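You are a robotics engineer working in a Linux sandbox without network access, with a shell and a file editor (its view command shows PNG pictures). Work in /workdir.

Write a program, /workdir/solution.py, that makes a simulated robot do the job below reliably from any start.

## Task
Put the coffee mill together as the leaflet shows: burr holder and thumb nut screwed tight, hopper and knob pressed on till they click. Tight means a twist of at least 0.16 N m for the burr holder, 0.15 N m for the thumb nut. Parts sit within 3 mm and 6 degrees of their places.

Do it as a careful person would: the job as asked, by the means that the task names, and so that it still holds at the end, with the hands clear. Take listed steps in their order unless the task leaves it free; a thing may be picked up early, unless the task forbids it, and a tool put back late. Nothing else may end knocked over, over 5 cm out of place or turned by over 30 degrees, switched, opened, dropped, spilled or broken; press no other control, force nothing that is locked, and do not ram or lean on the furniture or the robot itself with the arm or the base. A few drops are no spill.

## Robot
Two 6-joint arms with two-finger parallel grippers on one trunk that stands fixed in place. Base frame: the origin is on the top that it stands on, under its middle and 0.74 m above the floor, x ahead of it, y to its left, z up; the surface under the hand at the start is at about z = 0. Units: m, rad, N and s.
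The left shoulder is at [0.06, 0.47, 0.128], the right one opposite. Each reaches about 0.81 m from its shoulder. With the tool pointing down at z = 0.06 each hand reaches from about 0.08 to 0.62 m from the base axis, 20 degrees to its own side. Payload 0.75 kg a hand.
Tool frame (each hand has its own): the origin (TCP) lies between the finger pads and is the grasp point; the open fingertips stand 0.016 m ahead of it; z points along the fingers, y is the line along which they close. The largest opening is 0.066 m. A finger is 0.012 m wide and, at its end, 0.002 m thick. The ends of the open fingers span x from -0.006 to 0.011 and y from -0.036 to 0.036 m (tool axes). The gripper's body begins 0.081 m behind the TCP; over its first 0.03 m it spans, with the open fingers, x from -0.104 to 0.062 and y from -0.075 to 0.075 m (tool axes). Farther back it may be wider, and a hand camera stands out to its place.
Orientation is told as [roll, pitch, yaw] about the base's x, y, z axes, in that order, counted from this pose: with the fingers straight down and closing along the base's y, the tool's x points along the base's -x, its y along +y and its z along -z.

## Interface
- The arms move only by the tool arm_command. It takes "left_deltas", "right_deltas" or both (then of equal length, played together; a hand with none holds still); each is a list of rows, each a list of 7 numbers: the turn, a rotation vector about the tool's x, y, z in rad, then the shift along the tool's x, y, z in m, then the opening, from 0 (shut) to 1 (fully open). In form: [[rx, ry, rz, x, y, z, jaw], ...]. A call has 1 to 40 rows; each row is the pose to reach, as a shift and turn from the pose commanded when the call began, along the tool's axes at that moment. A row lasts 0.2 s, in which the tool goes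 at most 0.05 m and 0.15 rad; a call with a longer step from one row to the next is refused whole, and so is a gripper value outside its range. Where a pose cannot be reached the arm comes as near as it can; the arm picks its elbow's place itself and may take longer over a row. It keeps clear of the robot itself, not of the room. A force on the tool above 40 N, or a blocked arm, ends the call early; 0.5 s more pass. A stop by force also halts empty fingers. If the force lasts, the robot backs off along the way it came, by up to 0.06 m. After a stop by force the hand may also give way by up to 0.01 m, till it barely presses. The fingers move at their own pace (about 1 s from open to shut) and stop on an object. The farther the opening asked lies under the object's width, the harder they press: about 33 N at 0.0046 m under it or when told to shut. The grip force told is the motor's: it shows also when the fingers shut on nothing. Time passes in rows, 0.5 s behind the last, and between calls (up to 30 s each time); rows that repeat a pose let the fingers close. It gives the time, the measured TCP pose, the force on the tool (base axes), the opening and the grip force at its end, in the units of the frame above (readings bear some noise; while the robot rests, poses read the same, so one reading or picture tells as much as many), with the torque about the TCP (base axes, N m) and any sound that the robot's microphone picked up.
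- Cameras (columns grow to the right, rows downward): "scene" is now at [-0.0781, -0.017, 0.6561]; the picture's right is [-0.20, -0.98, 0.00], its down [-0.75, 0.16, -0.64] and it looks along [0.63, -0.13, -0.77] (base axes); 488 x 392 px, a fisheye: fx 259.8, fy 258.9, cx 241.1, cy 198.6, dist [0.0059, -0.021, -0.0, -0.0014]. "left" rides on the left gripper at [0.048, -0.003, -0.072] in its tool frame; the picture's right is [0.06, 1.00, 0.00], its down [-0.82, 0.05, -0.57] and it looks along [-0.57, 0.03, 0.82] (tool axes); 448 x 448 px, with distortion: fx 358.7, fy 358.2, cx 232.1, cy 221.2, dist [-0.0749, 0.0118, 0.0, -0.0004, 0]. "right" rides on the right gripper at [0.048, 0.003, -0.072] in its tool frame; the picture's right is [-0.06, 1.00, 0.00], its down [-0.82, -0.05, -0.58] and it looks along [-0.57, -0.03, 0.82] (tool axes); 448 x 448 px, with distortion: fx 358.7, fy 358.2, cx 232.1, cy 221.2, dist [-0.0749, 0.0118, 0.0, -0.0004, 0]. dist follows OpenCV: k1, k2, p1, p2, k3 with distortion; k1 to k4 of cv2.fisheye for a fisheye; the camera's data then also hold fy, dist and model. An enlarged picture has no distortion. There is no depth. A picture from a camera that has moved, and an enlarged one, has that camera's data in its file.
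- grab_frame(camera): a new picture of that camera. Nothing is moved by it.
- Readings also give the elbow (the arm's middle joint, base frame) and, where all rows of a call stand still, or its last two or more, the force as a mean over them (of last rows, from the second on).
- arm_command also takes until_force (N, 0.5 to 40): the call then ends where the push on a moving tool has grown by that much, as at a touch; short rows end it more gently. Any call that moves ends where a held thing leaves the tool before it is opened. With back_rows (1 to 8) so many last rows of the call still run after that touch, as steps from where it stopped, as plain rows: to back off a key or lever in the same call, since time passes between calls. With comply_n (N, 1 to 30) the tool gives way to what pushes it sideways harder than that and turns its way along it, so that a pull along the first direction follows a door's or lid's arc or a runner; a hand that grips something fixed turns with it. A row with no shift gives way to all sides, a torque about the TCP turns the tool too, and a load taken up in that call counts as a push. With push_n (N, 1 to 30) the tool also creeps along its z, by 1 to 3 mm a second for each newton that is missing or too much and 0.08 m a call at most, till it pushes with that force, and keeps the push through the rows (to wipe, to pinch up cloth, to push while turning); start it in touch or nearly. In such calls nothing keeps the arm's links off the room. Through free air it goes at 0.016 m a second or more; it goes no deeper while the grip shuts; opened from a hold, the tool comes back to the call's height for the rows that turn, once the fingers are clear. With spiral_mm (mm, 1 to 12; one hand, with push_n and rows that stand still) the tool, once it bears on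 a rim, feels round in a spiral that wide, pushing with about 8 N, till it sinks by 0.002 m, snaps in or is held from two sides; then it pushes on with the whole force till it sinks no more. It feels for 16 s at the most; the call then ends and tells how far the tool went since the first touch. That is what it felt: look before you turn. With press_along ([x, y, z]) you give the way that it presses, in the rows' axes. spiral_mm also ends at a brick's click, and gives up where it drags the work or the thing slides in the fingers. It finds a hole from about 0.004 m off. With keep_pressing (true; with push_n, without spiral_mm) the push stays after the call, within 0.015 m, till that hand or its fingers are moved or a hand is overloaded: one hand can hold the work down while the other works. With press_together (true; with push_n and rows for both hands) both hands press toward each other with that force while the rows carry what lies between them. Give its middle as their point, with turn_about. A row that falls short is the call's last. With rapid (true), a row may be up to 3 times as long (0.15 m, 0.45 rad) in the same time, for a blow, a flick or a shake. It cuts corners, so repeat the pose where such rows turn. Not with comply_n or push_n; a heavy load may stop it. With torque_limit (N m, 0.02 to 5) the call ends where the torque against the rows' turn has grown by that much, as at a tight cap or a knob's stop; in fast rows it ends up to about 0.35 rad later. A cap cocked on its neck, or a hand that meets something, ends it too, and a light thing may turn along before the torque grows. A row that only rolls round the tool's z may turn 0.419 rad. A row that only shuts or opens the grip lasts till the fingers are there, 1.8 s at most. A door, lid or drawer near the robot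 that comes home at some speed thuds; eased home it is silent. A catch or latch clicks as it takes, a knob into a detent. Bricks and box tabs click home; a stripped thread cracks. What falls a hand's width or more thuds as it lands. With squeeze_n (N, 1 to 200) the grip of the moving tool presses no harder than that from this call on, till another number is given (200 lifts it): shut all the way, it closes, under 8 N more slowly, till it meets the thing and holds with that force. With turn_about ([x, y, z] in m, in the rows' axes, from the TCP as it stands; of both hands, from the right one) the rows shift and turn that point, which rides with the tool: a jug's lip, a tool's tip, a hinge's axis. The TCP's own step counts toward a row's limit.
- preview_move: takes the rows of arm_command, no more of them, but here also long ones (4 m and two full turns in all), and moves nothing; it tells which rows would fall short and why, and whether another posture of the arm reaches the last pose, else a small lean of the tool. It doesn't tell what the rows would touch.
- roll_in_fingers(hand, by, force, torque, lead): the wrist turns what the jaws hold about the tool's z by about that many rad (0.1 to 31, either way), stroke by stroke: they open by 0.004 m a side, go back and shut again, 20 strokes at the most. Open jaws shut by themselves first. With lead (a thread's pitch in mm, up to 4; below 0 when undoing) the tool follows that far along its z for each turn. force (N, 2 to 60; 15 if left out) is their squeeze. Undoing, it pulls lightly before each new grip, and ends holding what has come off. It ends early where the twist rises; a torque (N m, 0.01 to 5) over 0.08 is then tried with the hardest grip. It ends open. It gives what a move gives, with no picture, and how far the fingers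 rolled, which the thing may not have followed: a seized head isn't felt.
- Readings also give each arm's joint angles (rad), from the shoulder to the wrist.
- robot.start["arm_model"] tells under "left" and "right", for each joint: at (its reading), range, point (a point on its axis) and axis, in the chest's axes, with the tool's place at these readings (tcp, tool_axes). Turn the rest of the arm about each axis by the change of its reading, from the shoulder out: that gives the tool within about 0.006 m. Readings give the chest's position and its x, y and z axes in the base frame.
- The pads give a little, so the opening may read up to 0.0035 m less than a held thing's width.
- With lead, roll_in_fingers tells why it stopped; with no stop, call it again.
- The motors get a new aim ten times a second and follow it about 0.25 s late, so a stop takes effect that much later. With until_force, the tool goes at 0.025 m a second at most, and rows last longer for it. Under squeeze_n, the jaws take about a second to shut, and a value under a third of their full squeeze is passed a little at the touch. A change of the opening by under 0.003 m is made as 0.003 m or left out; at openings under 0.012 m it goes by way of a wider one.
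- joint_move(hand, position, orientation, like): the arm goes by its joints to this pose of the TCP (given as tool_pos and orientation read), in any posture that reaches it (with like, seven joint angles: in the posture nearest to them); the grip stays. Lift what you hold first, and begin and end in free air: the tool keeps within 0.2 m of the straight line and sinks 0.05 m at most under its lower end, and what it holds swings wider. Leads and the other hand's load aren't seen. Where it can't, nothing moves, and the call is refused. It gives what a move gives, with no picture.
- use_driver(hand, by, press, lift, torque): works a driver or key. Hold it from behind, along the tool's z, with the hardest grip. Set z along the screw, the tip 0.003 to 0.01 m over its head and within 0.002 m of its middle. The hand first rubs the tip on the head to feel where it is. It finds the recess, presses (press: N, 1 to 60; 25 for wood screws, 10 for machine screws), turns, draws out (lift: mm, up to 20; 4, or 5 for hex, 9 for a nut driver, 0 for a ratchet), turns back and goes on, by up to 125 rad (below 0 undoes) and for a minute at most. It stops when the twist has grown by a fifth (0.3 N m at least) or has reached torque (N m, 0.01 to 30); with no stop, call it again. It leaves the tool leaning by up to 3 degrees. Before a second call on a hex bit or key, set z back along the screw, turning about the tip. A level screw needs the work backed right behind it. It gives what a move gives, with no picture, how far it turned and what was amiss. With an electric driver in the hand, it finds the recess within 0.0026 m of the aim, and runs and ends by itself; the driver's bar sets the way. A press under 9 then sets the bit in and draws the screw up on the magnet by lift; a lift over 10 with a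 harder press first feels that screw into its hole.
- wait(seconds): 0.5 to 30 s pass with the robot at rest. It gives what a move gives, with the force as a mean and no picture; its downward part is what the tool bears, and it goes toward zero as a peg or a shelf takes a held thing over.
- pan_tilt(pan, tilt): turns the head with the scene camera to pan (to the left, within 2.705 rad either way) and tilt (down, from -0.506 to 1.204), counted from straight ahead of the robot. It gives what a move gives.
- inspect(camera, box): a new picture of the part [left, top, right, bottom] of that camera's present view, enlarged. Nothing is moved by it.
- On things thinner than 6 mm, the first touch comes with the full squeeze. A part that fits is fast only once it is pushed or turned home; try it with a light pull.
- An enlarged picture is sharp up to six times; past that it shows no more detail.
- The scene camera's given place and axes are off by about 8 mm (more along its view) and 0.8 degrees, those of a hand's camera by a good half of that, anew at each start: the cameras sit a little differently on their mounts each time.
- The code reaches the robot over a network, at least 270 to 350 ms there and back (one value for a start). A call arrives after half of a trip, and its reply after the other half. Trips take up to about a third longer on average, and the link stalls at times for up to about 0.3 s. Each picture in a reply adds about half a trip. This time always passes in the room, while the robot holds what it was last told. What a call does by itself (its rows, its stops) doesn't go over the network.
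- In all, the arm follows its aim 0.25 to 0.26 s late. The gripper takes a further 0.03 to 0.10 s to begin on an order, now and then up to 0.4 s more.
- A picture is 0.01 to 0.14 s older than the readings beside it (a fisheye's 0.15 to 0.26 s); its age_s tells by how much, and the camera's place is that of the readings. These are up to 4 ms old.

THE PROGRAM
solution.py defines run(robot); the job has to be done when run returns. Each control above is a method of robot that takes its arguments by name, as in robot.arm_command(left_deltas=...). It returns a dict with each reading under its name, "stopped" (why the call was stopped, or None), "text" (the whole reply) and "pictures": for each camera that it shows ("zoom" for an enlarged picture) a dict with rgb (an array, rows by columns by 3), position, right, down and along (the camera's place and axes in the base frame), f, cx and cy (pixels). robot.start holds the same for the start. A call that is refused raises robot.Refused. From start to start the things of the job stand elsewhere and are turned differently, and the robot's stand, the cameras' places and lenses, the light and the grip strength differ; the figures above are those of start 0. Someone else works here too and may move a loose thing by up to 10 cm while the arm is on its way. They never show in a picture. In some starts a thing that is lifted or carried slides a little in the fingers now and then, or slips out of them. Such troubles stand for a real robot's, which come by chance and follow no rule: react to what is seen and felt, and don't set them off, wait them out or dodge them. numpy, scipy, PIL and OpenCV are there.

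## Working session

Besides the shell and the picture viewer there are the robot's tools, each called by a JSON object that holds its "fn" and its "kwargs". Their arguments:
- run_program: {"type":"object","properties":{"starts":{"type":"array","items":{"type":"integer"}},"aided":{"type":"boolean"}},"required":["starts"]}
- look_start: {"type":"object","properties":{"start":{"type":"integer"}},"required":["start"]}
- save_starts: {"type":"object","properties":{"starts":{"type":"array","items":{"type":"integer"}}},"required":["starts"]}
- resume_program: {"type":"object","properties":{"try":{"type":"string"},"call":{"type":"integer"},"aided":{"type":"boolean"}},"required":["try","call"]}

Start 0 reads:
t: 0.0
left_tool_pos: [0.3399, 0.0998, 0.2317]
left_orientation: [0.011, 0.007, 0.0]
left_wrist_force: [0.4, -0.8, 0.7]
left_wrist_torque: [0.04, -0.02, 0.0]
left_grip_width: 0.0661
left_gripper_force: 0.1
left_joint angles: [0.923, 0.396, 0.0, 1.009, 0.0, 1.751, 0.922]
left_elbow: [0.1631, 0.334, 0.3822]
right_tool_pos: [0.312, -0.1669, 0.2754]
right_orientation: [-0.009, 0.009, 0.0]
right_wrist_force: [0.0, -0.1, -0.6]
right_wrist_torque: [-0.01, 0.0, -0.01]
right_grip_width: 0.0661
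right_gripper_force: 0.2
right_joint angles: [0.876, 0.145, 0.0, 1.229, 0.002, 1.78, 0.876]
right_elbow: [0.1261, -0.391, 0.416]
chest position: [0.0003, -0.0, 0.1279]
chest axes: [[1.0, 0.0004, 0.0], [-0.0004, 1.0, 0.0], [0.0, 0.0, 1.0]]
head pan, tilt: [-0.204, 0.873]
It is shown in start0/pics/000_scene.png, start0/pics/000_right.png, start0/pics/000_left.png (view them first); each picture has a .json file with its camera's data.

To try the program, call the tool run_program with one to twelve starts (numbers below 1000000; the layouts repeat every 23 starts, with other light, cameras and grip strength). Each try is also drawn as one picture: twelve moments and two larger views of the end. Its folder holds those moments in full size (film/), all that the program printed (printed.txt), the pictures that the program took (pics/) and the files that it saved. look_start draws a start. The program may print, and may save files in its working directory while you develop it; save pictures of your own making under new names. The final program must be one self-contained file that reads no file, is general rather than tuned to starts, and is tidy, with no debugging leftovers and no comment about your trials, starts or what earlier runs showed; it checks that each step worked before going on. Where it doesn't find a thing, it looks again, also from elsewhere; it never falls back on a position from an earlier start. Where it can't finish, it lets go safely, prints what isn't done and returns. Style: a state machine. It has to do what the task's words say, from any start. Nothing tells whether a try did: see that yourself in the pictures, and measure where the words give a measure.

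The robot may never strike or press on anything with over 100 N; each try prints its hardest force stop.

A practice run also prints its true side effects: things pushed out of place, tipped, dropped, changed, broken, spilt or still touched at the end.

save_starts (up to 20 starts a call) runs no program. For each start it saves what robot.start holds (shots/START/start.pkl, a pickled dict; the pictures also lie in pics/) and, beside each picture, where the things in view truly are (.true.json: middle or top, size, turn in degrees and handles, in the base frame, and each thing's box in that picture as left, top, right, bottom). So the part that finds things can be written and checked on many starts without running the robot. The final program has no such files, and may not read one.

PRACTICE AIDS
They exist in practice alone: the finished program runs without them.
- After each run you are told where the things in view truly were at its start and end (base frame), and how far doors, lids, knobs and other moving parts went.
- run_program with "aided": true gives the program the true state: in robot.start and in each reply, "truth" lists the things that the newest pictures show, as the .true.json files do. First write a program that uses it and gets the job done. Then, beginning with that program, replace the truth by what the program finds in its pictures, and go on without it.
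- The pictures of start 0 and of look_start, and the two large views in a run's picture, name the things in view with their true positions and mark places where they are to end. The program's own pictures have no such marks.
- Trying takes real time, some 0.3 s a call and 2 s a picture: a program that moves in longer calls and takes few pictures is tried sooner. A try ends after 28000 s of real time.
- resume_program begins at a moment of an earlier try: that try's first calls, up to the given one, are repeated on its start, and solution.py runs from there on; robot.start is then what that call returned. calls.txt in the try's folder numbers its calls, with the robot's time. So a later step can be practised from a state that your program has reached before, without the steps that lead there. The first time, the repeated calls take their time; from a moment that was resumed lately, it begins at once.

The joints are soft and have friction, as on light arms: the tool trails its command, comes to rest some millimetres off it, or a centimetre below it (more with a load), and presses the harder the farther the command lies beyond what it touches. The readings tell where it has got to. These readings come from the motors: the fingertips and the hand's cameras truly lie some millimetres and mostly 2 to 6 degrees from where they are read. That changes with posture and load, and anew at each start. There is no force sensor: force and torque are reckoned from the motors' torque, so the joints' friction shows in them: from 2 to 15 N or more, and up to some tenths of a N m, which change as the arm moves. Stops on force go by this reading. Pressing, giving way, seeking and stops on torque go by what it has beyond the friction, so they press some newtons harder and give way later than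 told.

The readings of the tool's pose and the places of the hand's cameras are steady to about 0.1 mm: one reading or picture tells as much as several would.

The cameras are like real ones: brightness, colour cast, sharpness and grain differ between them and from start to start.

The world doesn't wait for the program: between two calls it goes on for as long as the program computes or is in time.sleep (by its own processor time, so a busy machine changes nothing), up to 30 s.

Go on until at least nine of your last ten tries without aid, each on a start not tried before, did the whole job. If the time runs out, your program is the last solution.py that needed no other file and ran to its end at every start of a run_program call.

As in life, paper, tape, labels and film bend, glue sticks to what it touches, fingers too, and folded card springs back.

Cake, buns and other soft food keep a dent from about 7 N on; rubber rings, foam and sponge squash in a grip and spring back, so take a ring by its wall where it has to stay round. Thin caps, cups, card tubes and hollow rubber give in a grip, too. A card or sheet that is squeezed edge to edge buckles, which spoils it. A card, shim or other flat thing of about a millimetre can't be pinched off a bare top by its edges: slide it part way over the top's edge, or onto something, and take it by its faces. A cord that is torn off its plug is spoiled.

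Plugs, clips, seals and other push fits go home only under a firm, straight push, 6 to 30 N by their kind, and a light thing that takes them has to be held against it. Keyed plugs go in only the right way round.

```bash
cd /workdir; ls -laR . | head -50; cat start0/pics/*.json; nproc; free -g; python3 -c "import cv2, numpy, scipy; print(cv2.__version__, numpy.__version__, scipy.__version__)"
```

```text
.:
total 16
drwxr-xr-x  4 agent agent 4096 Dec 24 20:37 .
drwxr-xr-x 22 root  root  4096 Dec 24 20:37 ..
drwxr-xr-x  2 agent agent 4096 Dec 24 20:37 pics
drwxr-xr-x  3 agent agent 4096 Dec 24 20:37 start0

./pics:
total 8
drwxr-xr-x 2 agent agent 4096 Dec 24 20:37 .
drwxr-xr-x 4 agent agent 4096 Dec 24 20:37 ..

./start0:
total 12
drwxr-xr-x 3 agent agent 4096 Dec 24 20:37 .
drwxr-xr-x 4 agent agent 4096 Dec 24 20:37 ..
drwxr-xr-x 2 agent agent 4096 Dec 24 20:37 pics

./start0/pics:
total 764
drwxr-xr-x 2 agent agent   4096 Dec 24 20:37 .
drwxr-xr-x 3 agent agent   4096 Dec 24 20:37 ..
-rw-r--r-- 1 agent agent    272 Jan  1  1970 000_left.json
-rw-r--r-- 1 agent agent 232031 Jan  1  1970 000_left.png
-rw-r--r-- 1 agent agent    275 Jan  1  1970 000_right.json
-rw-r--r-- 1 agent agent 249640 Jan  1  1970 000_right.png
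-rw-r--r-- 1 agent agent    274 Jan  1  1970 000_scene.json
-rw-r--r-- 1 agent agent 274529 Jan  1  1970 000_scene.png
{"position": [0.2929, 0.0973, 0.3035], "right": [-0.0598, 0.9982, 0.0109], "down": [0.8206, 0.043, 0.5699], "along": [0.5684, 0.043, -0.8216], "f": 358.7, "cx": 232.1, "cy": 221.2, "fy": 358.2, "dist": [-0.0749, 0.0118, 0.0, -0.0004, 0], "model": "radial", "age_s": 0.035}{"position": [0.2654, -0.1628, 0.3463], "right": [0.0583, 0.9982, -0.0088], "down": [0.8213, -0.043, 0.569], "along": [0.5675, -0.0404, -0.8224], "f": 358.7, "cx": 232.1, "cy": 221.2, "fy": 358.2, "dist": [-0.0749, 0.0118, 0.0, -0.0004, 0], "model": "radial", "age_s": 0.031}{"position": [-0.0781, -0.017, 0.6561], "right": [-0.2025, -0.9793, 0.0], "down": [-0.7505, 0.1552, -0.6424], "along": [0.6291, -0.1301, -0.7664], "f": 259.8, "cx": 241.1, "cy": 198.6, "fy": 258.9, "dist": [0.0059, -0.021, -0.0, -0.0014], "model": "fisheye", "age_s": 0.191}2
               total        used        free      shared  buff/cache   available
Mem:               3           0           3           0           0           3
Swap:              0           0           0
4.12.0 2.3.5 1.16.1
```

View /workdir/start0/pics/000_scene.png

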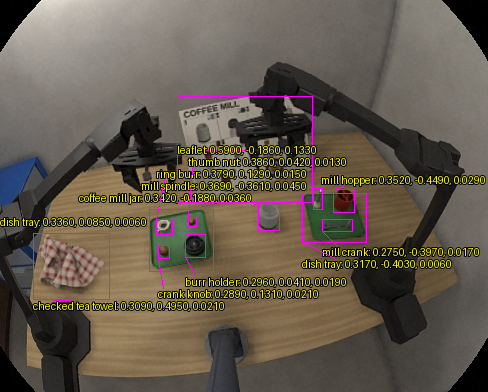

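View /workdir/start0/pics/000_right.png

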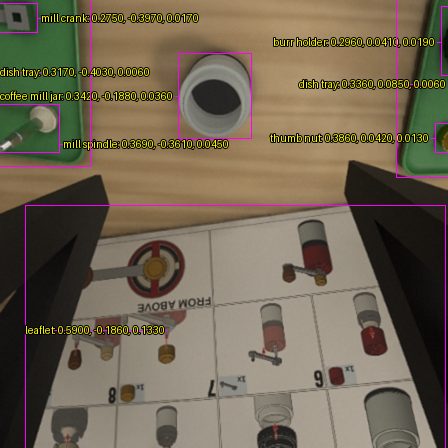

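View /workdir/start0/pics/000_left.png

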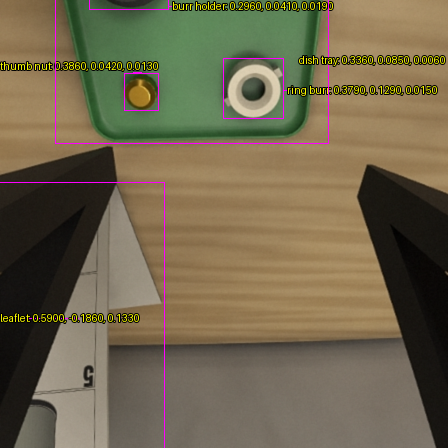

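{"fn": "save_starts", "kwargs": {"starts": [0,1,2,3,4,5,6,7,8,9,10,11]}}

```text
shots/0: start.pkl, pics/000_scene.true.json, pics/000_right.true.json, pics/000_left.true.json
shots/1: start.pkl, pics/000_scene.true.json, pics/000_right.true.json, pics/000_left.true.json
shots/2: start.pkl, pics/000_scene.true.json, pics/000_right.true.json, pics/000_left.true.json
shots/3: start.pkl, pics/000_scene.true.json, pics/000_right.true.json, pics/000_left.true.json
shots/4: start.pkl, pics/000_scene.true.json, pics/000_right.true.json, pics/000_left.true.json
shots/5: start.pkl, pics/000_scene.true.json, pics/000_right.true.json, pics/000_left.true.json
shots/6: start.pkl, pics/000_scene.true.json, pics/000_right.true.json, pics/000_left.true.json
shots/7: start.pkl, pics/000_scene.true.json, pics/000_right.true.json, pics/000_left.true.json
shots/8: start.pkl, pics/000_scene.true.json, pics/000_right.true.json, pics/000_left.true.json
shots/9: start.pkl, pics/000_scene.true.json, pics/000_right.true.json, pics/000_left.true.json
shots/10: start.pkl, pics/000_scene.true.json, pics/000_right.true.json, pics/000_left.true.json
shots/11: start.pkl, pics/000_scene.true.json, pics/000_right.true.json, pics/000_left.true.json
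```

{"fn": "save_starts", "kwargs": {"starts": [12,13,14,15,16,17,18,19,20,21,22]}}

```text
shots/12: start.pkl, pics/000_scene.true.json, pics/000_right.true.json, pics/000_left.true.json
shots/13: start.pkl, pics/000_scene.true.json, pics/000_right.true.json, pics/000_left.true.json
shots/14: start.pkl, pics/000_scene.true.json, pics/000_right.true.json, pics/000_left.true.json
shots/15: start.pkl, pics/000_scene.true.json, pics/000_right.true.json, pics/000_left.true.json
shots/16: start.pkl, pics/000_scene.true.json, pics/000_right.true.json, pics/000_left.true.json
shots/17: start.pkl, pics/000_scene.true.json, pics/000_right.true.json, pics/000_left.true.json
shots/18: start.pkl, pics/000_scene.true.json, pics/000_right.true.json, pics/000_left.true.json
shots/19: start.pkl, pics/000_scene.true.json, pics/000_right.true.json, pics/000_left.true.json
shots/20: start.pkl, pics/000_scene.true.json, pics/000_right.true.json, pics/000_left.true.json
shots/21: start.pkl, pics/000_scene.true.json, pics/000_right.true.json, pics/000_left.true.json
shots/22: start.pkl, pics/000_scene.true.json, pics/000_right.true.json, pics/000_left.true.json
```

```bash
cd /workdir; ls shots/0 shots/0/pics; cat shots/0/pics/000_scene.true.json; python3 -c "
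import pickle
d=pickle.load(open('shots/0/start.pkl','rb'))
for k,v in d.items():
    if k=='pictures':
        for c,p in v.items(): print(c,{a:(b if a!='rgb' else b.shape) for a,b in p.items()})
    else: print(k,':',v)
"
```

```text
shots/0:
pics
start.pkl

shots/0/pics:
000_left.json
000_left.png
000_left.true.json
000_right.json
000_right.png
000_right.true.json
000_scene.json
000_scene.png
000_scene.true.json
{"time_s": 0.0, "things": [{"name": "coffee mill jar", "centre": [0.342, -0.188, 0.036], "size": [0.06, 0.06, 0.072], "yaw": 24.0, "tilt": 0, "foot_top_z": [0.0, 0.072], "box": [258, 203, 279, 230]}, {"name": "mill spindle", "centre": [0.369, -0.361, 0.045], "size": [0.025, 0.025, 0.083], "yaw": 81.0, "tilt": 0, "foot_top_z": [0.004, 0.087], "box": [313, 188, 322, 209]}, {"name": "ring burr", "centre": [0.379, 0.129, 0.015], "size": [0.049, 0.039, 0.022], "yaw": 122.0, "tilt": 0, "foot_top_z": [0.004, 0.026], "box": [156, 219, 172, 234]}, {"name": "mill crank", "centre": [0.275, -0.397, 0.017], "size": [0.1, 0.022, 0.026], "yaw": -95.0, "tilt": 0, "foot_top_z": [0.004, 0.03], "box": [322, 219, 352, 231]}, {"name": "burr holder", "centre": [0.296, 0.041, 0.019], "size": [0.058, 0.058, 0.029], "yaw": 92.0, "tilt": 0, "foot_top_z": [0.004, 0.033], "box": [185, 234, 205, 257]}, {"name": "mill hopper", "centre": [0.352, -0.449, 0.029], "size": [0.058, 0.058, 0.05], "yaw": 81.0, "tilt": 0, "foot_top_z": [0.004, 0.054], "box": [333, 189, 354, 212]}, {"name": "thumb nut", "centre": [0.386, 0.042, 0.013], "size": [0.024, 0.024, 0.018], "yaw": 92.0, "tilt": 0, "foot_top_z": [0.004, 0.022], "box": [188, 217, 196, 226]}, {"name": "crank knob", "centre": [0.289, 0.131, 0.021], "size": [0.028, 0.028, 0.033], "yaw": 92.0, "tilt": 0, "foot_top_z": [0.004, 0.037], "box": [158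, 245, 169, 258]}, {"name": "dish tray", "centre": [0.336, 0.085, 0.006], "size": [0.18, 0.18, 0.012], "yaw": -88.0, "tilt": 0, "foot_top_z": [0.0, 0.012], "box": [149, 209, 213, 271]}, {"name": "leaflet", "centre": [0.59, -0.186, 0.133], "size": [0.42, 0.193, 0.265], "yaw": -80.0, "tilt": 0, "foot_top_z": [0.0, 0.265], "box": [177, 96, 312, 202]}, {"name": "dish tray", "centre": [0.317, -0.403, 0.006], "size": [0.18, 0.18, 0.012], "yaw": -99.0, "tilt": 0, "foot_top_z": [0.0, 0.012], "box": [302, 193, 366, 242]}, {"name": "checked tea towel", "centre": [0.309, 0.495, 0.021], "corners": [[0.209, 0.384, 0.012], [0.289, 0.328, 0.001], [0.394, 0.581, 0.012], [0.256, 0.595, 0.003]], "top_z": 0.071, "own_corners": [[0.298, 0.499, 0.001], [0.382, 0.561, 0.001], [0.266, 0.584, 0.001], [0.289, 0.328, 0.001]], "lies_open": 0.29, "box": [33, 233, 109, 299]}]}stopped : None
text : t: 0.0
left_tool_pos: [0.3399, 0.0998, 0.2317]
left_orientation: [0.011, 0.007, 0.0]
left_wrist_force: [0.4, -0.8, 0.7]
left_wrist_torque: [0.04, -0.02, 0.0]
left_grip_width: 0.0661
left_gripper_force: 0.1
left_joint angles: [0.923, 0.396, 0.0, 1.009, 0.0, 1.751, 0.922]
left_elbow: [0.1631, 0.334, 0.3822]
right_tool_pos: [0.312, -0.1669, 0.2754]
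right_orientation: [-0.009, 0.009, 0.0]
right_wrist_force: [0.0, -0.1, -0.6]
right_wrist_torque: [-0.01, 0.0, -0.01]
right_grip_width: 0.0661
right_gripper_force: 0.2
right_joint angles: [0.876, 0.145, 0.0, 1.229, 0.002, 1.78, 0.876]
right_elbow: [0.1261, -0.391, 0.416]
chest position: [0.0003, -0.0, 0.1279]
chest axes: [[1.0, 0.0004, 0.0], [-0.0004, 1.0, 0.0], [0.0, 0.0, 1.0]]
head pan, tilt: [-0.204, 0.873]
t : 0.0
left_tool_pos : [0.3399, 0.0998, 0.2317]
left_orientation : [0.011, 0.007, 0.0]
left_wrist_force : [0.4, -0.8, 0.7]
left_wrist_torque : [0.04, -0.02, 0.0]
left_grip_width : 0.0661
left_gripper_force : 0.1
left_joint angles : [0.923, 0.396, 0.0, 1.009, 0.0, 1.751, 0.922]
left_elbow : [0.1631, 0.334, 0.3822]
right_tool_pos : [0.312, -0.1669, 0.2754]
right_orientation : [-0.009, 0.009, 0.0]
right_wrist_force : [0.0, -0.1, -0.6]
right_wrist_torque : [-0.01, 0.0, -0.01]
right_grip_width : 0.0661
right_gripper_force : 0.2
right_joint angles : [0.876, 0.145, 0.0, 1.229, 0.002, 1.78, 0.876]
right_elbow : [0.1261, -0.391, 0.416]
chest position : [0.0003, -0.0, 0.1279]
chest axes : [[1.0, 0.0004, 0.0], [-0.0004, 1.0, 0.0], [0.0, 0.0, 1.0]]
head pan, tilt : [-0.204, 0.873]
scene {'position': array([-0.0781, -0.017 ,  0.6561]), 'right': array([-0.2025, -0.9793,  0.    ]), 'down': array([-0.7505,  0.1552, -0.6424]), 'along': array([ 0.6291, -0.1301, -0.7664]), 'f': 259.8, 'cx': 241.1, 'cy': 198.6, 'fy': 258.9, 'dist': array([ 0.0059, -0.021 , -0.    , -0.0014]), 'model': 'fisheye', 'age_s': 0.191, 'rgb': (392, 488, 3)}
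right {'position': array([ 0.2654, -0.1628,  0.3463]), 'right': array([ 0.0583,  0.9982, -0.0088]), 'down': array([ 0.8213, -0.043 ,  0.569 ]), 'along': array([ 0.5675, -0.0404, -0.8224]), 'f': 358.7, 'cx': 232.1, 'cy': 221.2, 'fy': 358.2, 'dist': array([-0.0749,  0.0118,  0.    , -0.0004,  0.    ]), 'model': 'radial', 'age_s': 0.031, 'rgb': (448, 448, 3)}
left {'position': array([0.2929, 0.0973, 0.3035]), 'right': array([-0.0598,  0.9982,  0.0109]), 'down': array([0.8206, 0.043 , 0.5699]), 'along': array([ 0.5684,  0.043 , -0.8216]), 'f': 358.7, 'cx': 232.1, 'cy': 221.2, 'fy': 358.2, 'dist': array([-0.0749,  0.0118,  0.    , -0.0004,  0.    ]), 'model': 'radial', 'age_s': 0.035, 'rgb': (448, 448, 3)}
arm_model : {'left': {'at': [0.92328, 0.39636, 0.0, 1.0081, 0.00035, 1.74987, 0.92188], 'range': [[-3.05433, 3.05433], [-1.81514, 1.22173], [0.0, 0.0], [0.03491, 3.10669], [-3.05433, 3.05433], [-1.8326, 2.19911], [-3.05433, 3.05433]], 'point': [[0.06, 0.47, -0.048], [0.06, 0.47, 0.0], [0.06, 0.47, 0.0], [0.163, 0.3338, 0.2538], [0.282, 0.1765, 0.2869], [0.3415, 0.0978, 0.3035], [0.3406, 0.0989, 0.1987]], 'axis': [[0.0, 0.0, -1.0], [0.7976, 0.6032, 0.0], [0.0, 0.0, 0.0], [0.7976, 0.6032, 0.0], [-0.5949, 0.7866, -0.1656], [0.7976, 0.6032, -0.0003], [0.0079, -0.01, 0.9999]], 'slides': [False, False, False, False, False, False, False], 'tcp': [0.34, 0.0998, 0.1037], 'tool_axes': [[-1.0, 0.0007, 0.0071], [0.0007, 1.0, 0.01], [-0.0071, 0.01, -0.9999]]}, 'right': {'at': [0.87668, 0.14521, 0.0, 1.22784, 0.00122, 1.78093, 0.87563], 'range': [[-3.05433, 3.05433], [-1.81514, 1.22173], [0.0, 0.0], [0.03491, 3.10669], [-3.05433, 3.05433], [-1.8326, 2.19911], [-3.05433, 3.05433]], 'point': [[0.06, -0.47, -0.048], [0.06, -0.47, 0.0], [0.06, -0.47, 0.0], [0.1255, -0.3913, 0.2883], [0.2509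, -0.2406, 0.3275], [0.3136, -0.1652, 0.3472], [0.3127, -0.1662, 0.2424]], 'axis': [[0.0, 0.0, 1.0], [-0.7686, 0.6397, 0.0], [0.0, 0.0, 0.0], [-0.7686, 0.6397, 0.0], [0.6273, 0.7537, 0.1964], [-0.7688, 0.6395, 0.0012], [-0.0089, -0.0088, -0.9999]], 'slides': [False, False, False, False, False, False, False], 'tcp': [0.3119, -0.167, 0.1474], 'tool_axes': [[-1.0, -0.0005, 0.0081], [-0.0005, 1.0, -0.0088], [-0.0081, -0.0088, -0.9999]]}}
```

```bash
cd /workdir; python3 -c "
import json,pickle
for s in range(23):
    d=json.load(open(f'shots/{s}/pics/000_scene.true.json'))
    st=pickle.load(open(f'shots/{s}/start.pkl','rb'))
    print('start',s, st['left_tool_pos'], st['right_tool_pos'], st['head pan, tilt'], st['chest position'])
    for t in d['things']:
        print('    ',t['name'],t.get('centre'),t.get('size'),t.get('yaw'),t.get('tilt'))
" | head -330
python3 -c "
from PIL import Image
ims=[Image.open(f'/workdir/shots/{s}/pics/000_scene.png') for s in range(12)]
W=Image.new('RGB',(488*4,392*3))
for i,im in enumerate(ims): W.paste(im,(488*(i%4),392*(i//4)))
W.save('/tmp/m1.png')
ims=[Image.open(f'/workdir/shots/{s}/pics/000_scene.png') for s in range(12,23)]
W=Image.new('RGB',(488*4,392*3))
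for i,im in enumerate(ims): W.paste(im,(488*(i%4),392*(i//4)))
W.save('/tmp/m2.png')
"
```

```text
start 0 [0.3399, 0.0998, 0.2317] [0.312, -0.1669, 0.2754] [-0.204, 0.873] [0.0003, -0.0, 0.1279]
     coffee mill jar [0.342, -0.188, 0.036] [0.06, 0.06, 0.072] 24.0 0
     mill spindle [0.369, -0.361, 0.045] [0.025, 0.025, 0.083] 81.0 0
     ring burr [0.379, 0.129, 0.015] [0.049, 0.039, 0.022] 122.0 0
     mill crank [0.275, -0.397, 0.017] [0.1, 0.022, 0.026] -95.0 0
     burr holder [0.296, 0.041, 0.019] [0.058, 0.058, 0.029] 92.0 0
     mill hopper [0.352, -0.449, 0.029] [0.058, 0.058, 0.05] 81.0 0
     thumb nut [0.386, 0.042, 0.013] [0.024, 0.024, 0.018] 92.0 0
     crank knob [0.289, 0.131, 0.021] [0.028, 0.028, 0.033] 92.0 0
     dish tray [0.336, 0.085, 0.006] [0.18, 0.18, 0.012] -88.0 0
     leaflet [0.59, -0.186, 0.133] [0.42, 0.193, 0.265] -80.0 0
     dish tray [0.317, -0.403, 0.006] [0.18, 0.18, 0.012] -99.0 0
     checked tea towel [0.309, 0.495, 0.021] None None None
start 1 [0.3966, 0.4703, 0.2793] [0.3048, -0.3331, 0.283] [-0.082, 0.621] [0.0, -0.0001, 0.1279]
     coffee mill jar [0.334, -0.287, 0.036] [0.06, 0.06, 0.072] 151.0 0
     mill spindle [0.359, -0.43, 0.045] [0.025, 0.025, 0.083] 104.0 0
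     ring burr [0.382, 0.025, 0.015] [0.049, 0.039, 0.022] 110.0 0
     mill crank [0.287, -0.5, 0.017] [0.1, 0.022, 0.026] -72.0 0
     burr holder [0.282, -0.043, 0.019] [0.058, 0.058, 0.029] 80.0 0
     mill hopper [0.378, -0.518, 0.029] [0.058, 0.058, 0.05] 104.0 0
     thumb nut [0.371, -0.061, 0.013] [0.024, 0.024, 0.018] 80.0 0
     crank knob [0.294, 0.046, 0.021] [0.028, 0.028, 0.033] 80.0 0
     checked tea towel [0.309, 0.395, 0.021] None None None
     dish tray [0.327, -0.489, 0.006] [0.18, 0.18, 0.012] -76.0 0
     leaflet [0.579, -0.344, 0.133] [0.42, 0.193, 0.265] -92.0 0
     dish tray [0.331, -0.008, 0.006] [0.18, 0.18, 0.012] -100.0 0
start 2 [0.3254, 0.1414, 0.2818] [0.3243, -0.1417, 0.2555] [0.154, 1.147] [-0.0001, -0.0001, 0.128]
     coffee mill jar [0.295, -0.132, 0.036] [0.06, 0.06, 0.072] 67.0 0
     mill spindle [0.403, -0.272, 0.045] [0.025, 0.025, 0.083] 73.0 0
     ring burr [0.372, 0.181, 0.015] [0.049, 0.039, 0.022] 142.0 0
     mill crank [0.305, -0.294, 0.017] [0.1, 0.022, 0.026] -103.0 0
     burr holder [0.323, 0.071, 0.019] [0.058, 0.058, 0.029] 112.0 0
     mill hopper [0.373, -0.357, 0.029] [0.058, 0.058, 0.05] 73.0 0
     thumb nut [0.407, 0.102, 0.013] [0.024, 0.024, 0.018] 112.0 0
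     crank knob [0.286, 0.153, 0.021] [0.028, 0.028, 0.033] 112.0 0
     dish tray [0.346, 0.125, 0.006] [0.18, 0.18, 0.012] -68.0 0
     dish tray [0.345, -0.306, 0.006] [0.18, 0.18, 0.012] -107.0 0
     leaflet [0.592, -0.2, 0.133] [0.42, 0.193, 0.265] -86.0 0
start 3 [0.4315, 0.3855, 0.2333] [0.2821, -0.067, 0.2624] [-0.511, 0.77] [0.0001, 0.0002, 0.1279]
     coffee mill jar [0.296, -0.022, 0.036] [0.06, 0.06, 0.072] 143.0 0
     mill spindle [0.377, -0.165, 0.045] [0.025, 0.025, 0.083] 84.0 0
     ring burr [0.376, 0.209, 0.015] [0.049, 0.039, 0.022] 117.0 0
     mill crank [0.286, -0.207, 0.017] [0.1, 0.022, 0.026] -92.0 0
     burr holder [0.285, 0.129, 0.019] [0.058, 0.058, 0.029] 87.0 0
     mill hopper [0.366, -0.254, 0.029] [0.058, 0.058, 0.05] 84.0 0
     thumb nut [0.375, 0.122, 0.013] [0.024, 0.024, 0.018] 87.0 0
     crank knob [0.286, 0.219, 0.021] [0.028, 0.028, 0.033] 87.0 0
     dish tray [0.328, -0.211, 0.006] [0.18, 0.18, 0.012] -96.0 0
     checked tea towel [0.309, 0.595, 0.021] None None None
     leaflet [0.559, 0.021, 0.133] [0.42, 0.193, 0.265] -96.0 0
     dish tray [0.329, 0.169, 0.006] [0.18, 0.18, 0.012] -93.0 0
start 4 [0.3596, 0.214, 0.2331] [0.3276, -0.1356, 0.2549] [-0.389, 0.742] [-0.0001, 0.0001, 0.1281]
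     coffee mill jar [0.364, -0.103, 0.036] [0.06, 0.06, 0.072] 170.0 0
     mill spindle [0.383, -0.355, 0.045] [0.025, 0.025, 0.083] 76.0 0
     ring burr [0.367, 0.166, 0.015] [0.049, 0.039, 0.022] 118.0 0
     mill crank [0.287, -0.384, 0.017] [0.1, 0.022, 0.026] -100.0 0
     burr holder [0.278, 0.085, 0.019] [0.058, 0.058, 0.029] 88.0 0
     mill hopper [0.359, -0.442, 0.029] [0.058, 0.058, 0.05] 76.0 0
     thumb nut [0.368, 0.079, 0.013] [0.024, 0.024, 0.018] 88.0 0
     crank knob [0.278, 0.175, 0.021] [0.028, 0.028, 0.033] 88.0 0
     dish tray [0.321, 0.126, 0.006] [0.18, 0.18, 0.012] -92.0 0
     leaflet [0.573, -0.087, 0.133] [0.42, 0.193, 0.265] -93.0 0
     checked tea towel [0.309, 0.495, 0.021] None None None
     dish tray [0.328, -0.393, 0.006] [0.18, 0.18, 0.012] -104.0 0
start 5 [0.3266, 0.1382, 0.2329] [0.2765, -0.0879, 0.2324] [-0.428, 0.754] [-0.0001, -0.0001, 0.128]
     coffee mill jar [0.294, -0.104, 0.036] [0.06, 0.06, 0.072] 131.0 0
     mill spindle [0.374, -0.308, 0.045] [0.025, 0.025, 0.083] 85.0 0
     ring burr [0.36, 0.144, 0.015] [0.049, 0.039, 0.022] 131.0 0
     mill crank [0.282, -0.35, 0.017] [0.1, 0.022, 0.026] -91.0 0
     burr holder [0.29, 0.046, 0.019] [0.058, 0.058, 0.029] 101.0 0
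     mill hopper [0.362, -0.397, 0.029] [0.058, 0.058, 0.05] 85.0 0
     thumb nut [0.379, 0.059, 0.013] [0.024, 0.024, 0.018] 101.0 0
     crank knob [0.271, 0.134, 0.021] [0.028, 0.028, 0.033] 101.0 0
     dish tray [0.324, 0.095, 0.006] [0.18, 0.18, 0.012] -79.0 0
     leaflet [0.556, -0.09, 0.133] [0.42, 0.193, 0.265] -94.0 0
     dish tray [0.324, -0.353, 0.006] [0.18, 0.18, 0.012] -95.0 0
     checked tea towel [0.309, 0.494, 0.021] None None None
start 6 [0.3523, 0.0376, 0.23] [0.3433, -0.2396, 0.2685] [-0.665, 0.714] [-0.0001, -0.0, 0.1279]
     coffee mill jar [0.334, -0.191, 0.036] [0.06, 0.06, 0.072] 137.0 0
     mill spindle [0.374, -0.401, 0.045] [0.025, 0.025, 0.083] 101.0 0
     ring burr [0.363, 0.026, 0.015] [0.049, 0.039, 0.022] 93.0 0
     mill crank [0.299, -0.468, 0.017] [0.1, 0.022, 0.026] -75.0 0
     burr holder [0.247, -0.01, 0.019] [0.058, 0.058, 0.029] 63.0 0
     mill hopper [0.389, -0.489, 0.029] [0.058, 0.058, 0.05] 101.0 0
     thumb nut [0.326, -0.053, 0.013] [0.024, 0.024, 0.018] 63.0 0
     crank knob [0.285, 0.072, 0.021] [0.028, 0.028, 0.033] 63.0 0
     dish tray [0.304, 0.009, 0.006] [0.18, 0.18, 0.012] -117.0 0
     leaflet [0.575, -0.32, 0.133] [0.42, 0.193, 0.265] -88.0 0
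     dish tray [0.34, -0.459, 0.006] [0.18, 0.18, 0.012] -79.0 0
start 7 [0.2727, 0.0985, 0.2837] [0.321, -0.1496, 0.2326] [-0.648, 0.702] [0.0001, -0.0002, 0.128]
     coffee mill jar [0.292, -0.106, 0.036] [0.06, 0.06, 0.072] 33.0 0
     mill spindle [0.352, -0.311, 0.045] [0.025, 0.025, 0.083] 92.0 0
     ring burr [0.391, 0.113, 0.015] [0.049, 0.039, 0.022] 99.0 0
     mill crank [0.266, -0.365, 0.017] [0.1, 0.022, 0.026] -84.0 0
     burr holder [0.28, 0.066, 0.019] [0.058, 0.058, 0.029] 69.0 0
     mill hopper [0.352, -0.401, 0.029] [0.058, 0.058, 0.05] 92.0 0
     thumb nut [0.363, 0.031, 0.013] [0.024, 0.024, 0.018] 69.0 0
     crank knob [0.31, 0.151, 0.021] [0.028, 0.028, 0.033] 69.0 0
     dish tray [0.334, 0.09, 0.006] [0.18, 0.18, 0.012] -111.0 0
     leaflet [0.582, -0.048, 0.133] [0.42, 0.193, 0.265] -91.0 0
     dish tray [0.309, -0.362, 0.006] [0.18, 0.18, 0.012] -88.0 0
start 8 [0.3249, 0.3113, 0.3169] [0.3528, -0.0375, 0.2301] [0.229, 1.141] [-0.0, 0.0002, 0.1278]
     coffee mill jar [0.37, -0.016, 0.036] [0.06, 0.06, 0.072] -16.0 0
     mill spindle [0.38, -0.238, 0.045] [0.025, 0.025, 0.083] 98.0 0
     ring burr [0.374, 0.238, 0.015] [0.049, 0.039, 0.022] 122.0 0
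     mill crank [0.3, -0.3, 0.017] [0.1, 0.022, 0.026] -78.0 0
     burr holder [0.29, 0.151, 0.019] [0.058, 0.058, 0.029] 92.0 0
     mill hopper [0.389, -0.328, 0.029] [0.058, 0.058, 0.05] 98.0 0
     thumb nut [0.38, 0.152, 0.013] [0.024, 0.024, 0.018] 92.0 0
     crank knob [0.284, 0.241, 0.021] [0.028, 0.028, 0.033] 92.0 0
     leaflet [0.582, -0.155, 0.133] [0.42, 0.193, 0.265] -87.0 0
     dish tray [0.33, 0.195, 0.006] [0.18, 0.18, 0.012] -88.0 0
     dish tray [0.342, -0.294, 0.006] [0.18, 0.18, 0.012] -82.0 0
     checked tea towel [0.309, 0.595, 0.021] None None None
start 9 [0.3457, 0.0795, 0.2527] [0.3404, -0.2433, 0.2339] [-0.653, 0.614] [-0.0, -0.0001, 0.1281]
     coffee mill jar [0.283, -0.161, 0.036] [0.06, 0.06, 0.072] 149.0 0
     mill spindle [0.376, -0.373, 0.045] [0.025, 0.025, 0.083] 83.0 0
     ring burr [0.356, 0.094, 0.015] [0.049, 0.039, 0.022] 143.0 0
     mill crank [0.283, -0.413, 0.017] [0.1, 0.022, 0.026] -93.0 0
     burr holder [0.309, -0.017, 0.019] [0.058, 0.058, 0.029] 113.0 0
     mill hopper [0.362, -0.462, 0.029] [0.058, 0.058, 0.05] 83.0 0
     thumb nut [0.393, 0.016, 0.013] [0.024, 0.024, 0.018] 113.0 0
     crank knob [0.271, 0.064, 0.021] [0.028, 0.028, 0.033] 113.0 0
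     dish tray [0.331, 0.038, 0.006] [0.18, 0.18, 0.012] -67.0 0
     dish tray [0.325, -0.417, 0.006] [0.18, 0.18, 0.012] -97.0 0
     leaflet [0.597, -0.286, 0.133] [0.42, 0.193, 0.265] -96.0 0
     checked tea towel [0.309, 0.445, 0.021] None None None
start 10 [0.3132, 0.1668, 0.2804] [0.3393, -0.1012, 0.232] [-0.188, 0.737] [-0.0, -0.0002, 0.1281]
     coffee mill jar [0.276, -0.106, 0.036] [0.06, 0.06, 0.072] 48.0 0
     mill spindle [0.367, -0.298, 0.045] [0.025, 0.025, 0.083] 95.0 0
     ring burr [0.362, 0.214, 0.015] [0.049, 0.039, 0.022] 122.0 0
     mill crank [0.284, -0.356, 0.017] [0.1, 0.022, 0.026] -81.0 0
     burr holder [0.277, 0.128, 0.019] [0.058, 0.058, 0.029] 92.0 0
     mill hopper [0.372, -0.388, 0.029] [0.058, 0.058, 0.05] 95.0 0
     thumb nut [0.367, 0.127, 0.013] [0.024, 0.024, 0.018] 92.0 0
     crank knob [0.272, 0.218, 0.021] [0.028, 0.028, 0.033] 92.0 0
     dish tray [0.318, 0.171, 0.006] [0.18, 0.18, 0.012] -88.0 0
     leaflet [0.597, -0.071, 0.133] [0.42, 0.193, 0.265] -88.0 0
     dish tray [0.326, -0.352, 0.006] [0.18, 0.18, 0.012] -85.0 0
start 11 [0.3292, 0.1315, 0.232] [0.2932, -0.1993, 0.2681] [-0.286, 0.84] [-0.0, 0.0, 0.1281]
     coffee mill jar [0.303, -0.156, 0.036] [0.06, 0.06, 0.072] -113.0 0
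     mill spindle [0.38, -0.361, 0.045] [0.025, 0.025, 0.083] 90.0 0
     ring burr [0.38, 0.099, 0.015] [0.049, 0.039, 0.022] 107.0 0
     mill crank [0.293, -0.411, 0.017] [0.1, 0.022, 0.026] -86.0 0
     burr holder [0.277, 0.036, 0.019] [0.058, 0.058, 0.029] 77.0 0
     mill hopper [0.376, -0.45, 0.029] [0.058, 0.058, 0.05] 90.0 0
     thumb nut [0.364, 0.014, 0.013] [0.024, 0.024, 0.018] 77.0 0
     crank knob [0.294, 0.125, 0.021] [0.028, 0.028, 0.033] 77.0 0
     dish tray [0.327, 0.068, 0.006] [0.18, 0.18, 0.012] -103.0 0
     dish tray [0.335, -0.41, 0.006] [0.18, 0.18, 0.012] -90.0 0
     leaflet [0.591, -0.129, 0.133] [0.42, 0.193, 0.265] -99.0 0
     checked tea towel [0.309, 0.444, 0.021] None None None
start 12 [0.3315, 0.1253, 0.2325] [0.3115, -0.1686, 0.2333] [-0.265, 1.18] [0.0, 0.0, 0.1279]
     coffee mill jar [0.321, -0.179, 0.036] [0.06, 0.06, 0.072] -6.0 0
     mill spindle [0.393, -0.359, 0.045] [0.025, 0.025, 0.083] 75.0 0
     ring burr [0.387, 0.112, 0.015] [0.049, 0.039, 0.022] 114.0 0
     mill crank [0.296, -0.385, 0.017] [0.1, 0.022, 0.026] -101.0 0
     burr holder [0.291, 0.038, 0.019] [0.058, 0.058, 0.029] 84.0 0
     mill hopper [0.367, -0.445, 0.029] [0.058, 0.058, 0.05] 75.0 0
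     thumb nut [0.38, 0.025, 0.013] [0.024, 0.024, 0.018] 84.0 0
     crank knob [0.298, 0.128, 0.021] [0.028, 0.028, 0.033] 84.0 0
     dish tray [0.338, 0.075, 0.006] [0.18, 0.18, 0.012] -96.0 0
     dish tray [0.337, -0.396, 0.006] [0.18, 0.18, 0.012] -105.0 0
     leaflet [0.591, -0.07, 0.133] [0.42, 0.193, 0.265] -88.0 0
     checked tea towel [0.309, 0.495, 0.021] None None None
start 13 [0.364, 0.3061, 0.288] [0.346, -0.0771, 0.2314] [0.044, 1.201] [-0.0001, 0.0002, 0.1279]
     coffee mill jar [0.334, -0.035, 0.036] [0.06, 0.06, 0.072] 61.0 0
     mill spindle [0.402, -0.262, 0.045] [0.025, 0.025, 0.083] 74.0 0
     ring burr [0.391, 0.244, 0.015] [0.049, 0.039, 0.022] 120.0 0
     mill crank [0.305, -0.287, 0.017] [0.1, 0.022, 0.026] -102.0 0
     burr holder [0.304, 0.16, 0.019] [0.058, 0.058, 0.029] 90.0 0
     mill hopper [0.375, -0.348, 0.029] [0.058, 0.058, 0.05] 74.0 0
     thumb nut [0.394, 0.157, 0.013] [0.024, 0.024, 0.018] 90.0 0
     crank knob [0.301, 0.25, 0.021] [0.028, 0.028, 0.033] 90.0 0
     dish tray [0.346, 0.202, 0.006] [0.18, 0.18, 0.012] -90.0 0
     leaflet [0.596, 0.053, 0.133] [0.42, 0.193, 0.265] -88.0 0
     dish tray [0.345, -0.298, 0.006] [0.18, 0.18, 0.012] -106.0 0
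     checked tea towel [0.309, 0.595, 0.021] None None None
start 14 [0.3286, 0.1332, 0.2329] [0.3105, -0.1708, 0.2336] [-0.351, 1.201] [0.0001, -0.0, 0.1281]
     coffee mill jar [0.325, -0.108, 0.036] [0.06, 0.06, 0.072] 176.0 0
     mill spindle [0.372, -0.344, 0.045] [0.025, 0.025, 0.083] 94.0 0
     ring burr [0.355, 0.106, 0.015] [0.049, 0.039, 0.022] 115.0 0
     mill crank [0.288, -0.4, 0.017] [0.1, 0.022, 0.026] -82.0 0
     burr holder [0.262, 0.029, 0.019] [0.058, 0.058, 0.029] 85.0 0
     mill hopper [0.374, -0.434, 0.029] [0.058, 0.058, 0.05] 94.0 0
     thumb nut [0.351, 0.019, 0.013] [0.024, 0.024, 0.018] 85.0 0
     crank knob [0.266, 0.119, 0.021] [0.028, 0.028, 0.033] 85.0 0
     dish tray [0.307, 0.068, 0.006] [0.18, 0.18, 0.012] -95.0 0
     leaflet [0.557, -0.065, 0.133] [0.42, 0.193, 0.265] -92.0 0
     dish tray [0.33, -0.396, 0.006] [0.18, 0.18, 0.012] -86.0 0
     checked tea towel [0.309, 0.495, 0.021] None None None
start 15 [0.3372, 0.1102, 0.2314] [0.3201, -0.151, 0.2332] [-0.307, 0.876] [-0.0, 0.0, 0.128]
     coffee mill jar [0.358, -0.174, 0.036] [0.06, 0.06, 0.072] 87.0 0
     mill spindle [0.376, -0.278, 0.045] [0.025, 0.025, 0.083] 86.0 0
     ring burr [0.374, 0.112, 0.015] [0.049, 0.039, 0.022] 120.0 0
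     mill crank [0.286, -0.323, 0.017] [0.1, 0.022, 0.026] -90.0 0
     burr holder [0.287, 0.029, 0.019] [0.058, 0.058, 0.029] 90.0 0
     mill hopper [0.367, -0.367, 0.029] [0.058, 0.058, 0.05] 86.0 0
     thumb nut [0.377, 0.025, 0.013] [0.024, 0.024, 0.018] 90.0 0
     crank knob [0.284, 0.119, 0.021] [0.028, 0.028, 0.033] 90.0 0
     dish tray [0.329, 0.071, 0.006] [0.18, 0.18, 0.012] -90.0 0
     dish tray [0.328, -0.325, 0.006] [0.18, 0.18, 0.012] -94.0 0
     leaflet [0.571, -0.22, 0.133] [0.42, 0.193, 0.265] -98.0 0
     checked tea towel [0.309, 0.495, 0.021] None None None
start 16 [0.3041, 0.1821, 0.2775] [0.3296, -0.1315, 0.2698] [-0.045, 0.853] [-0.0, -0.0002, 0.1279]
     coffee mill jar [0.277, -0.112, 0.036] [0.06, 0.06, 0.072] 88.0 0
     mill spindle [0.394, -0.263, 0.045] [0.025, 0.025, 0.083] 66.0 0
     ring burr [0.382, 0.174, 0.015] [0.049, 0.039, 0.022] 122.0 0
     mill crank [0.294, -0.274, 0.017] [0.1, 0.022, 0.026] -110.0 0
     burr holder [0.298, 0.087, 0.019] [0.058, 0.058, 0.029] 92.0 0
     mill hopper [0.355, -0.344, 0.029] [0.058, 0.058, 0.05] 66.0 0
     thumb nut [0.389, 0.087, 0.013] [0.024, 0.024, 0.018] 92.0 0
     crank knob [0.292, 0.176, 0.021] [0.028, 0.028, 0.033] 92.0 0
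     dish tray [0.339, 0.13, 0.006] [0.18, 0.18, 0.012] -88.0 0
     dish tray [0.333, -0.29, 0.006] [0.18, 0.18, 0.012] -114.0 0
     leaflet [0.604, -0.153, 0.133] [0.42, 0.193, 0.265] -85.0 0
     checked tea towel [0.309, 0.545, 0.021] None None None
start 17 [0.3206, 0.1511, 0.2329] [0.3072, -0.1753, 0.2782] [-0.607, 0.707] [0.0001, 0.0001, 0.1281]
     coffee mill jar [0.318, -0.187, 0.036] [0.06, 0.06, 0.072] -59.0 0
     mill spindle [0.364, -0.34, 0.045] [0.025, 0.025, 0.083] 99.0 0
     ring burr [0.388, 0.156, 0.015] [0.049, 0.039, 0.022] 125.0 0
     mill crank [0.286, -0.404, 0.017] [0.1, 0.022, 0.026] -77.0 0
     burr holder [0.308, 0.065, 0.019] [0.058, 0.058, 0.029] 95.0 0
     mill hopper [0.375, -0.43, 0.029] [0.058, 0.058, 0.05] 99.0 0
     thumb nut [0.398, 0.07, 0.013] [0.024, 0.024, 0.018] 95.0 0
     crank knob [0.298, 0.155, 0.021] [0.028, 0.028, 0.033] 95.0 0
     dish tray [0.347, 0.11, 0.006] [0.18, 0.18, 0.012] -85.0 0
     leaflet [0.577, -0.051, 0.133] [0.42, 0.193, 0.265] -93.0 0
     dish tray [0.327, -0.397, 0.006] [0.18, 0.18, 0.012] -81.0 0
     checked tea towel [0.309, 0.495, 0.021] None None None
start 18 [0.2988, 0.1907, 0.2592] [0.3406, -0.096, 0.2319] [0.241, 1.175] [0.0001, -0.0001, 0.1278]
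     coffee mill jar [0.292, -0.074, 0.036] [0.06, 0.06, 0.072] 53.0 0
     mill spindle [0.365, -0.24, 0.045] [0.025, 0.025, 0.083] 88.0 0
     ring burr [0.377, 0.216, 0.015] [0.049, 0.039, 0.022] 125.0 0
     mill crank [0.276, -0.287, 0.017] [0.1, 0.022, 0.026] -88.0 0
     burr holder [0.297, 0.125, 0.019] [0.058, 0.058, 0.029] 95.0 0
     mill hopper [0.359, -0.33, 0.029] [0.058, 0.058, 0.05] 88.0 0
     thumb nut [0.387, 0.129, 0.013] [0.024, 0.024, 0.018] 95.0 0
     crank knob [0.287, 0.214, 0.021] [0.028, 0.028, 0.033] 95.0 0
     dish tray [0.335, 0.17, 0.006] [0.18, 0.18, 0.012] -85.0 0
     leaflet [0.557, 0.044, 0.133] [0.42, 0.193, 0.265] -91.0 0
     dish tray [0.318, -0.288, 0.006] [0.18, 0.18, 0.012] -92.0 0
start 19 [0.3306, 0.1281, 0.2324] [0.331, -0.127, 0.2329] [-0.112, 1.201] [-0.0001, -0.0002, 0.1281]
     coffee mill jar [0.32, -0.167, 0.036] [0.06, 0.06, 0.072] -94.0 0
     mill spindle [0.392, -0.307, 0.045] [0.025, 0.025, 0.083] 90.0 0
     ring burr [0.391, 0.161, 0.015] [0.049, 0.039, 0.022] 124.0 0
     mill crank [0.305, -0.358, 0.017] [0.1, 0.022, 0.026] -86.0 0
     burr holder [0.309, 0.072, 0.019] [0.058, 0.058, 0.029] 94.0 0
     mill hopper [0.389, -0.397, 0.029] [0.058, 0.058, 0.05] 90.0 0
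     thumb nut [0.399, 0.075, 0.013] [0.024, 0.024, 0.018] 94.0 0
     crank knob [0.3, 0.162, 0.021] [0.028, 0.028, 0.033] 94.0 0
     dish tray [0.348, 0.117, 0.006] [0.18, 0.18, 0.012] -86.0 0
     leaflet [0.603, -0.079, 0.133] [0.42, 0.193, 0.265] -92.0 0
     dish tray [0.347, -0.357, 0.006] [0.18, 0.18, 0.012] -90.0 0
     checked tea towel [0.309, 0.494, 0.021] None None None
start 20 [0.3098, 0.1725, 0.2339] [0.351, -0.0474, 0.2312] [-0.321, 1.201] [-0.0001, 0.0002, 0.128]
     coffee mill jar [0.28, -0.056, 0.036] [0.06, 0.06, 0.072] 122.0 0
     mill spindle [0.381, -0.263, 0.045] [0.025, 0.025, 0.083] 76.0 0
     ring burr [0.376, 0.207, 0.015] [0.049, 0.039, 0.022] 142.0 0
     mill crank [0.284, -0.291, 0.017] [0.1, 0.022, 0.026] -100.0 0
     burr holder [0.326, 0.097, 0.019] [0.058, 0.058, 0.029] 112.0 0
     mill hopper [0.356, -0.35, 0.029] [0.058, 0.058, 0.05] 76.0 0
     thumb nut [0.411, 0.127, 0.013] [0.024, 0.024, 0.018] 112.0 0
     crank knob [0.29, 0.179, 0.021] [0.028, 0.028, 0.033] 112.0 0
     dish tray [0.35, 0.152, 0.006] [0.18, 0.18, 0.012] -68.0 0
     leaflet [0.609, -0.052, 0.133] [0.42, 0.193, 0.265] -84.0 0
     dish tray [0.326, -0.301, 0.006] [0.18, 0.18, 0.012] -104.0 0
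     checked tea towel [0.309, 0.545, 0.021] None None None
start 21 [0.3156, 0.1622, 0.2681] [0.3213, -0.1496, 0.233] [0.166, 1.201] [-0.0001, -0.0, 0.1281]
     coffee mill jar [0.32, -0.117, 0.036] [0.06, 0.06, 0.072] -73.0 0
     mill spindle [0.388, -0.323, 0.045] [0.025, 0.025, 0.083] 69.0 0
     ring burr [0.359, 0.144, 0.015] [0.049, 0.039, 0.022] 135.0 0
     mill crank [0.289, -0.34, 0.017] [0.1, 0.022, 0.026] -107.0 0
     burr holder [0.296, 0.04, 0.019] [0.058, 0.058, 0.029] 105.0 0
     mill hopper [0.354, -0.407, 0.029] [0.058, 0.058, 0.05] 69.0 0
     thumb nut [0.384, 0.06, 0.013] [0.024, 0.024, 0.018] 105.0 0
     crank knob [0.27, 0.126, 0.021] [0.028, 0.028, 0.033] 105.0 0
     dish tray [0.326, 0.092, 0.006] [0.18, 0.18, 0.012] -75.0 0
     dish tray [0.329, -0.354, 0.006] [0.18, 0.18, 0.012] -111.0 0
     leaflet [0.591, -0.063, 0.133] [0.42, 0.193, 0.265] -91.0 0
     checked tea towel [0.309, 0.495, 0.021] None None None
start 22 [0.2859, 0.0498, 0.2632] [0.3863, -0.3296, 0.2803] [-0.639, 0.731] [0.0001, -0.0001, 0.1282]
     coffee mill jar [0.311, -0.199, 0.036] [0.06, 0.06, 0.072] -137.0 0
     mill spindle [0.374, -0.405, 0.045] [0.025, 0.025, 0.083] 98.0 0
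     ring burr [0.374, 0.03, 0.015] [0.049, 0.039, 0.022] 109.0 0
     mill crank [0.294, -0.467, 0.017] [0.1, 0.022, 0.026] -78.0 0
     burr holder [0.272, -0.035, 0.019] [0.058, 0.058, 0.029] 79.0 0
     mill hopper [0.383, -0.495, 0.029] [0.058, 0.058, 0.05] 98.0 0
     thumb nut [0.36, -0.055, 0.013] [0.024, 0.024, 0.018] 79.0 0
     crank knob [0.287, 0.054, 0.021] [0.028, 0.028, 0.033] 79.0 0
     dish tray [0.322, -0.002, 0.006] [0.18, 0.18, 0.012] -101.0 0
     dish tray [0.336, -0.461, 0.006] [0.18, 0.18, 0.012] -82.0 0
     leaflet [0.58, -0.113, 0.133] [0.42, 0.193, 0.265] -99.0 0
     checked tea towel [0.309, 0.394, 0.021] None None None
```

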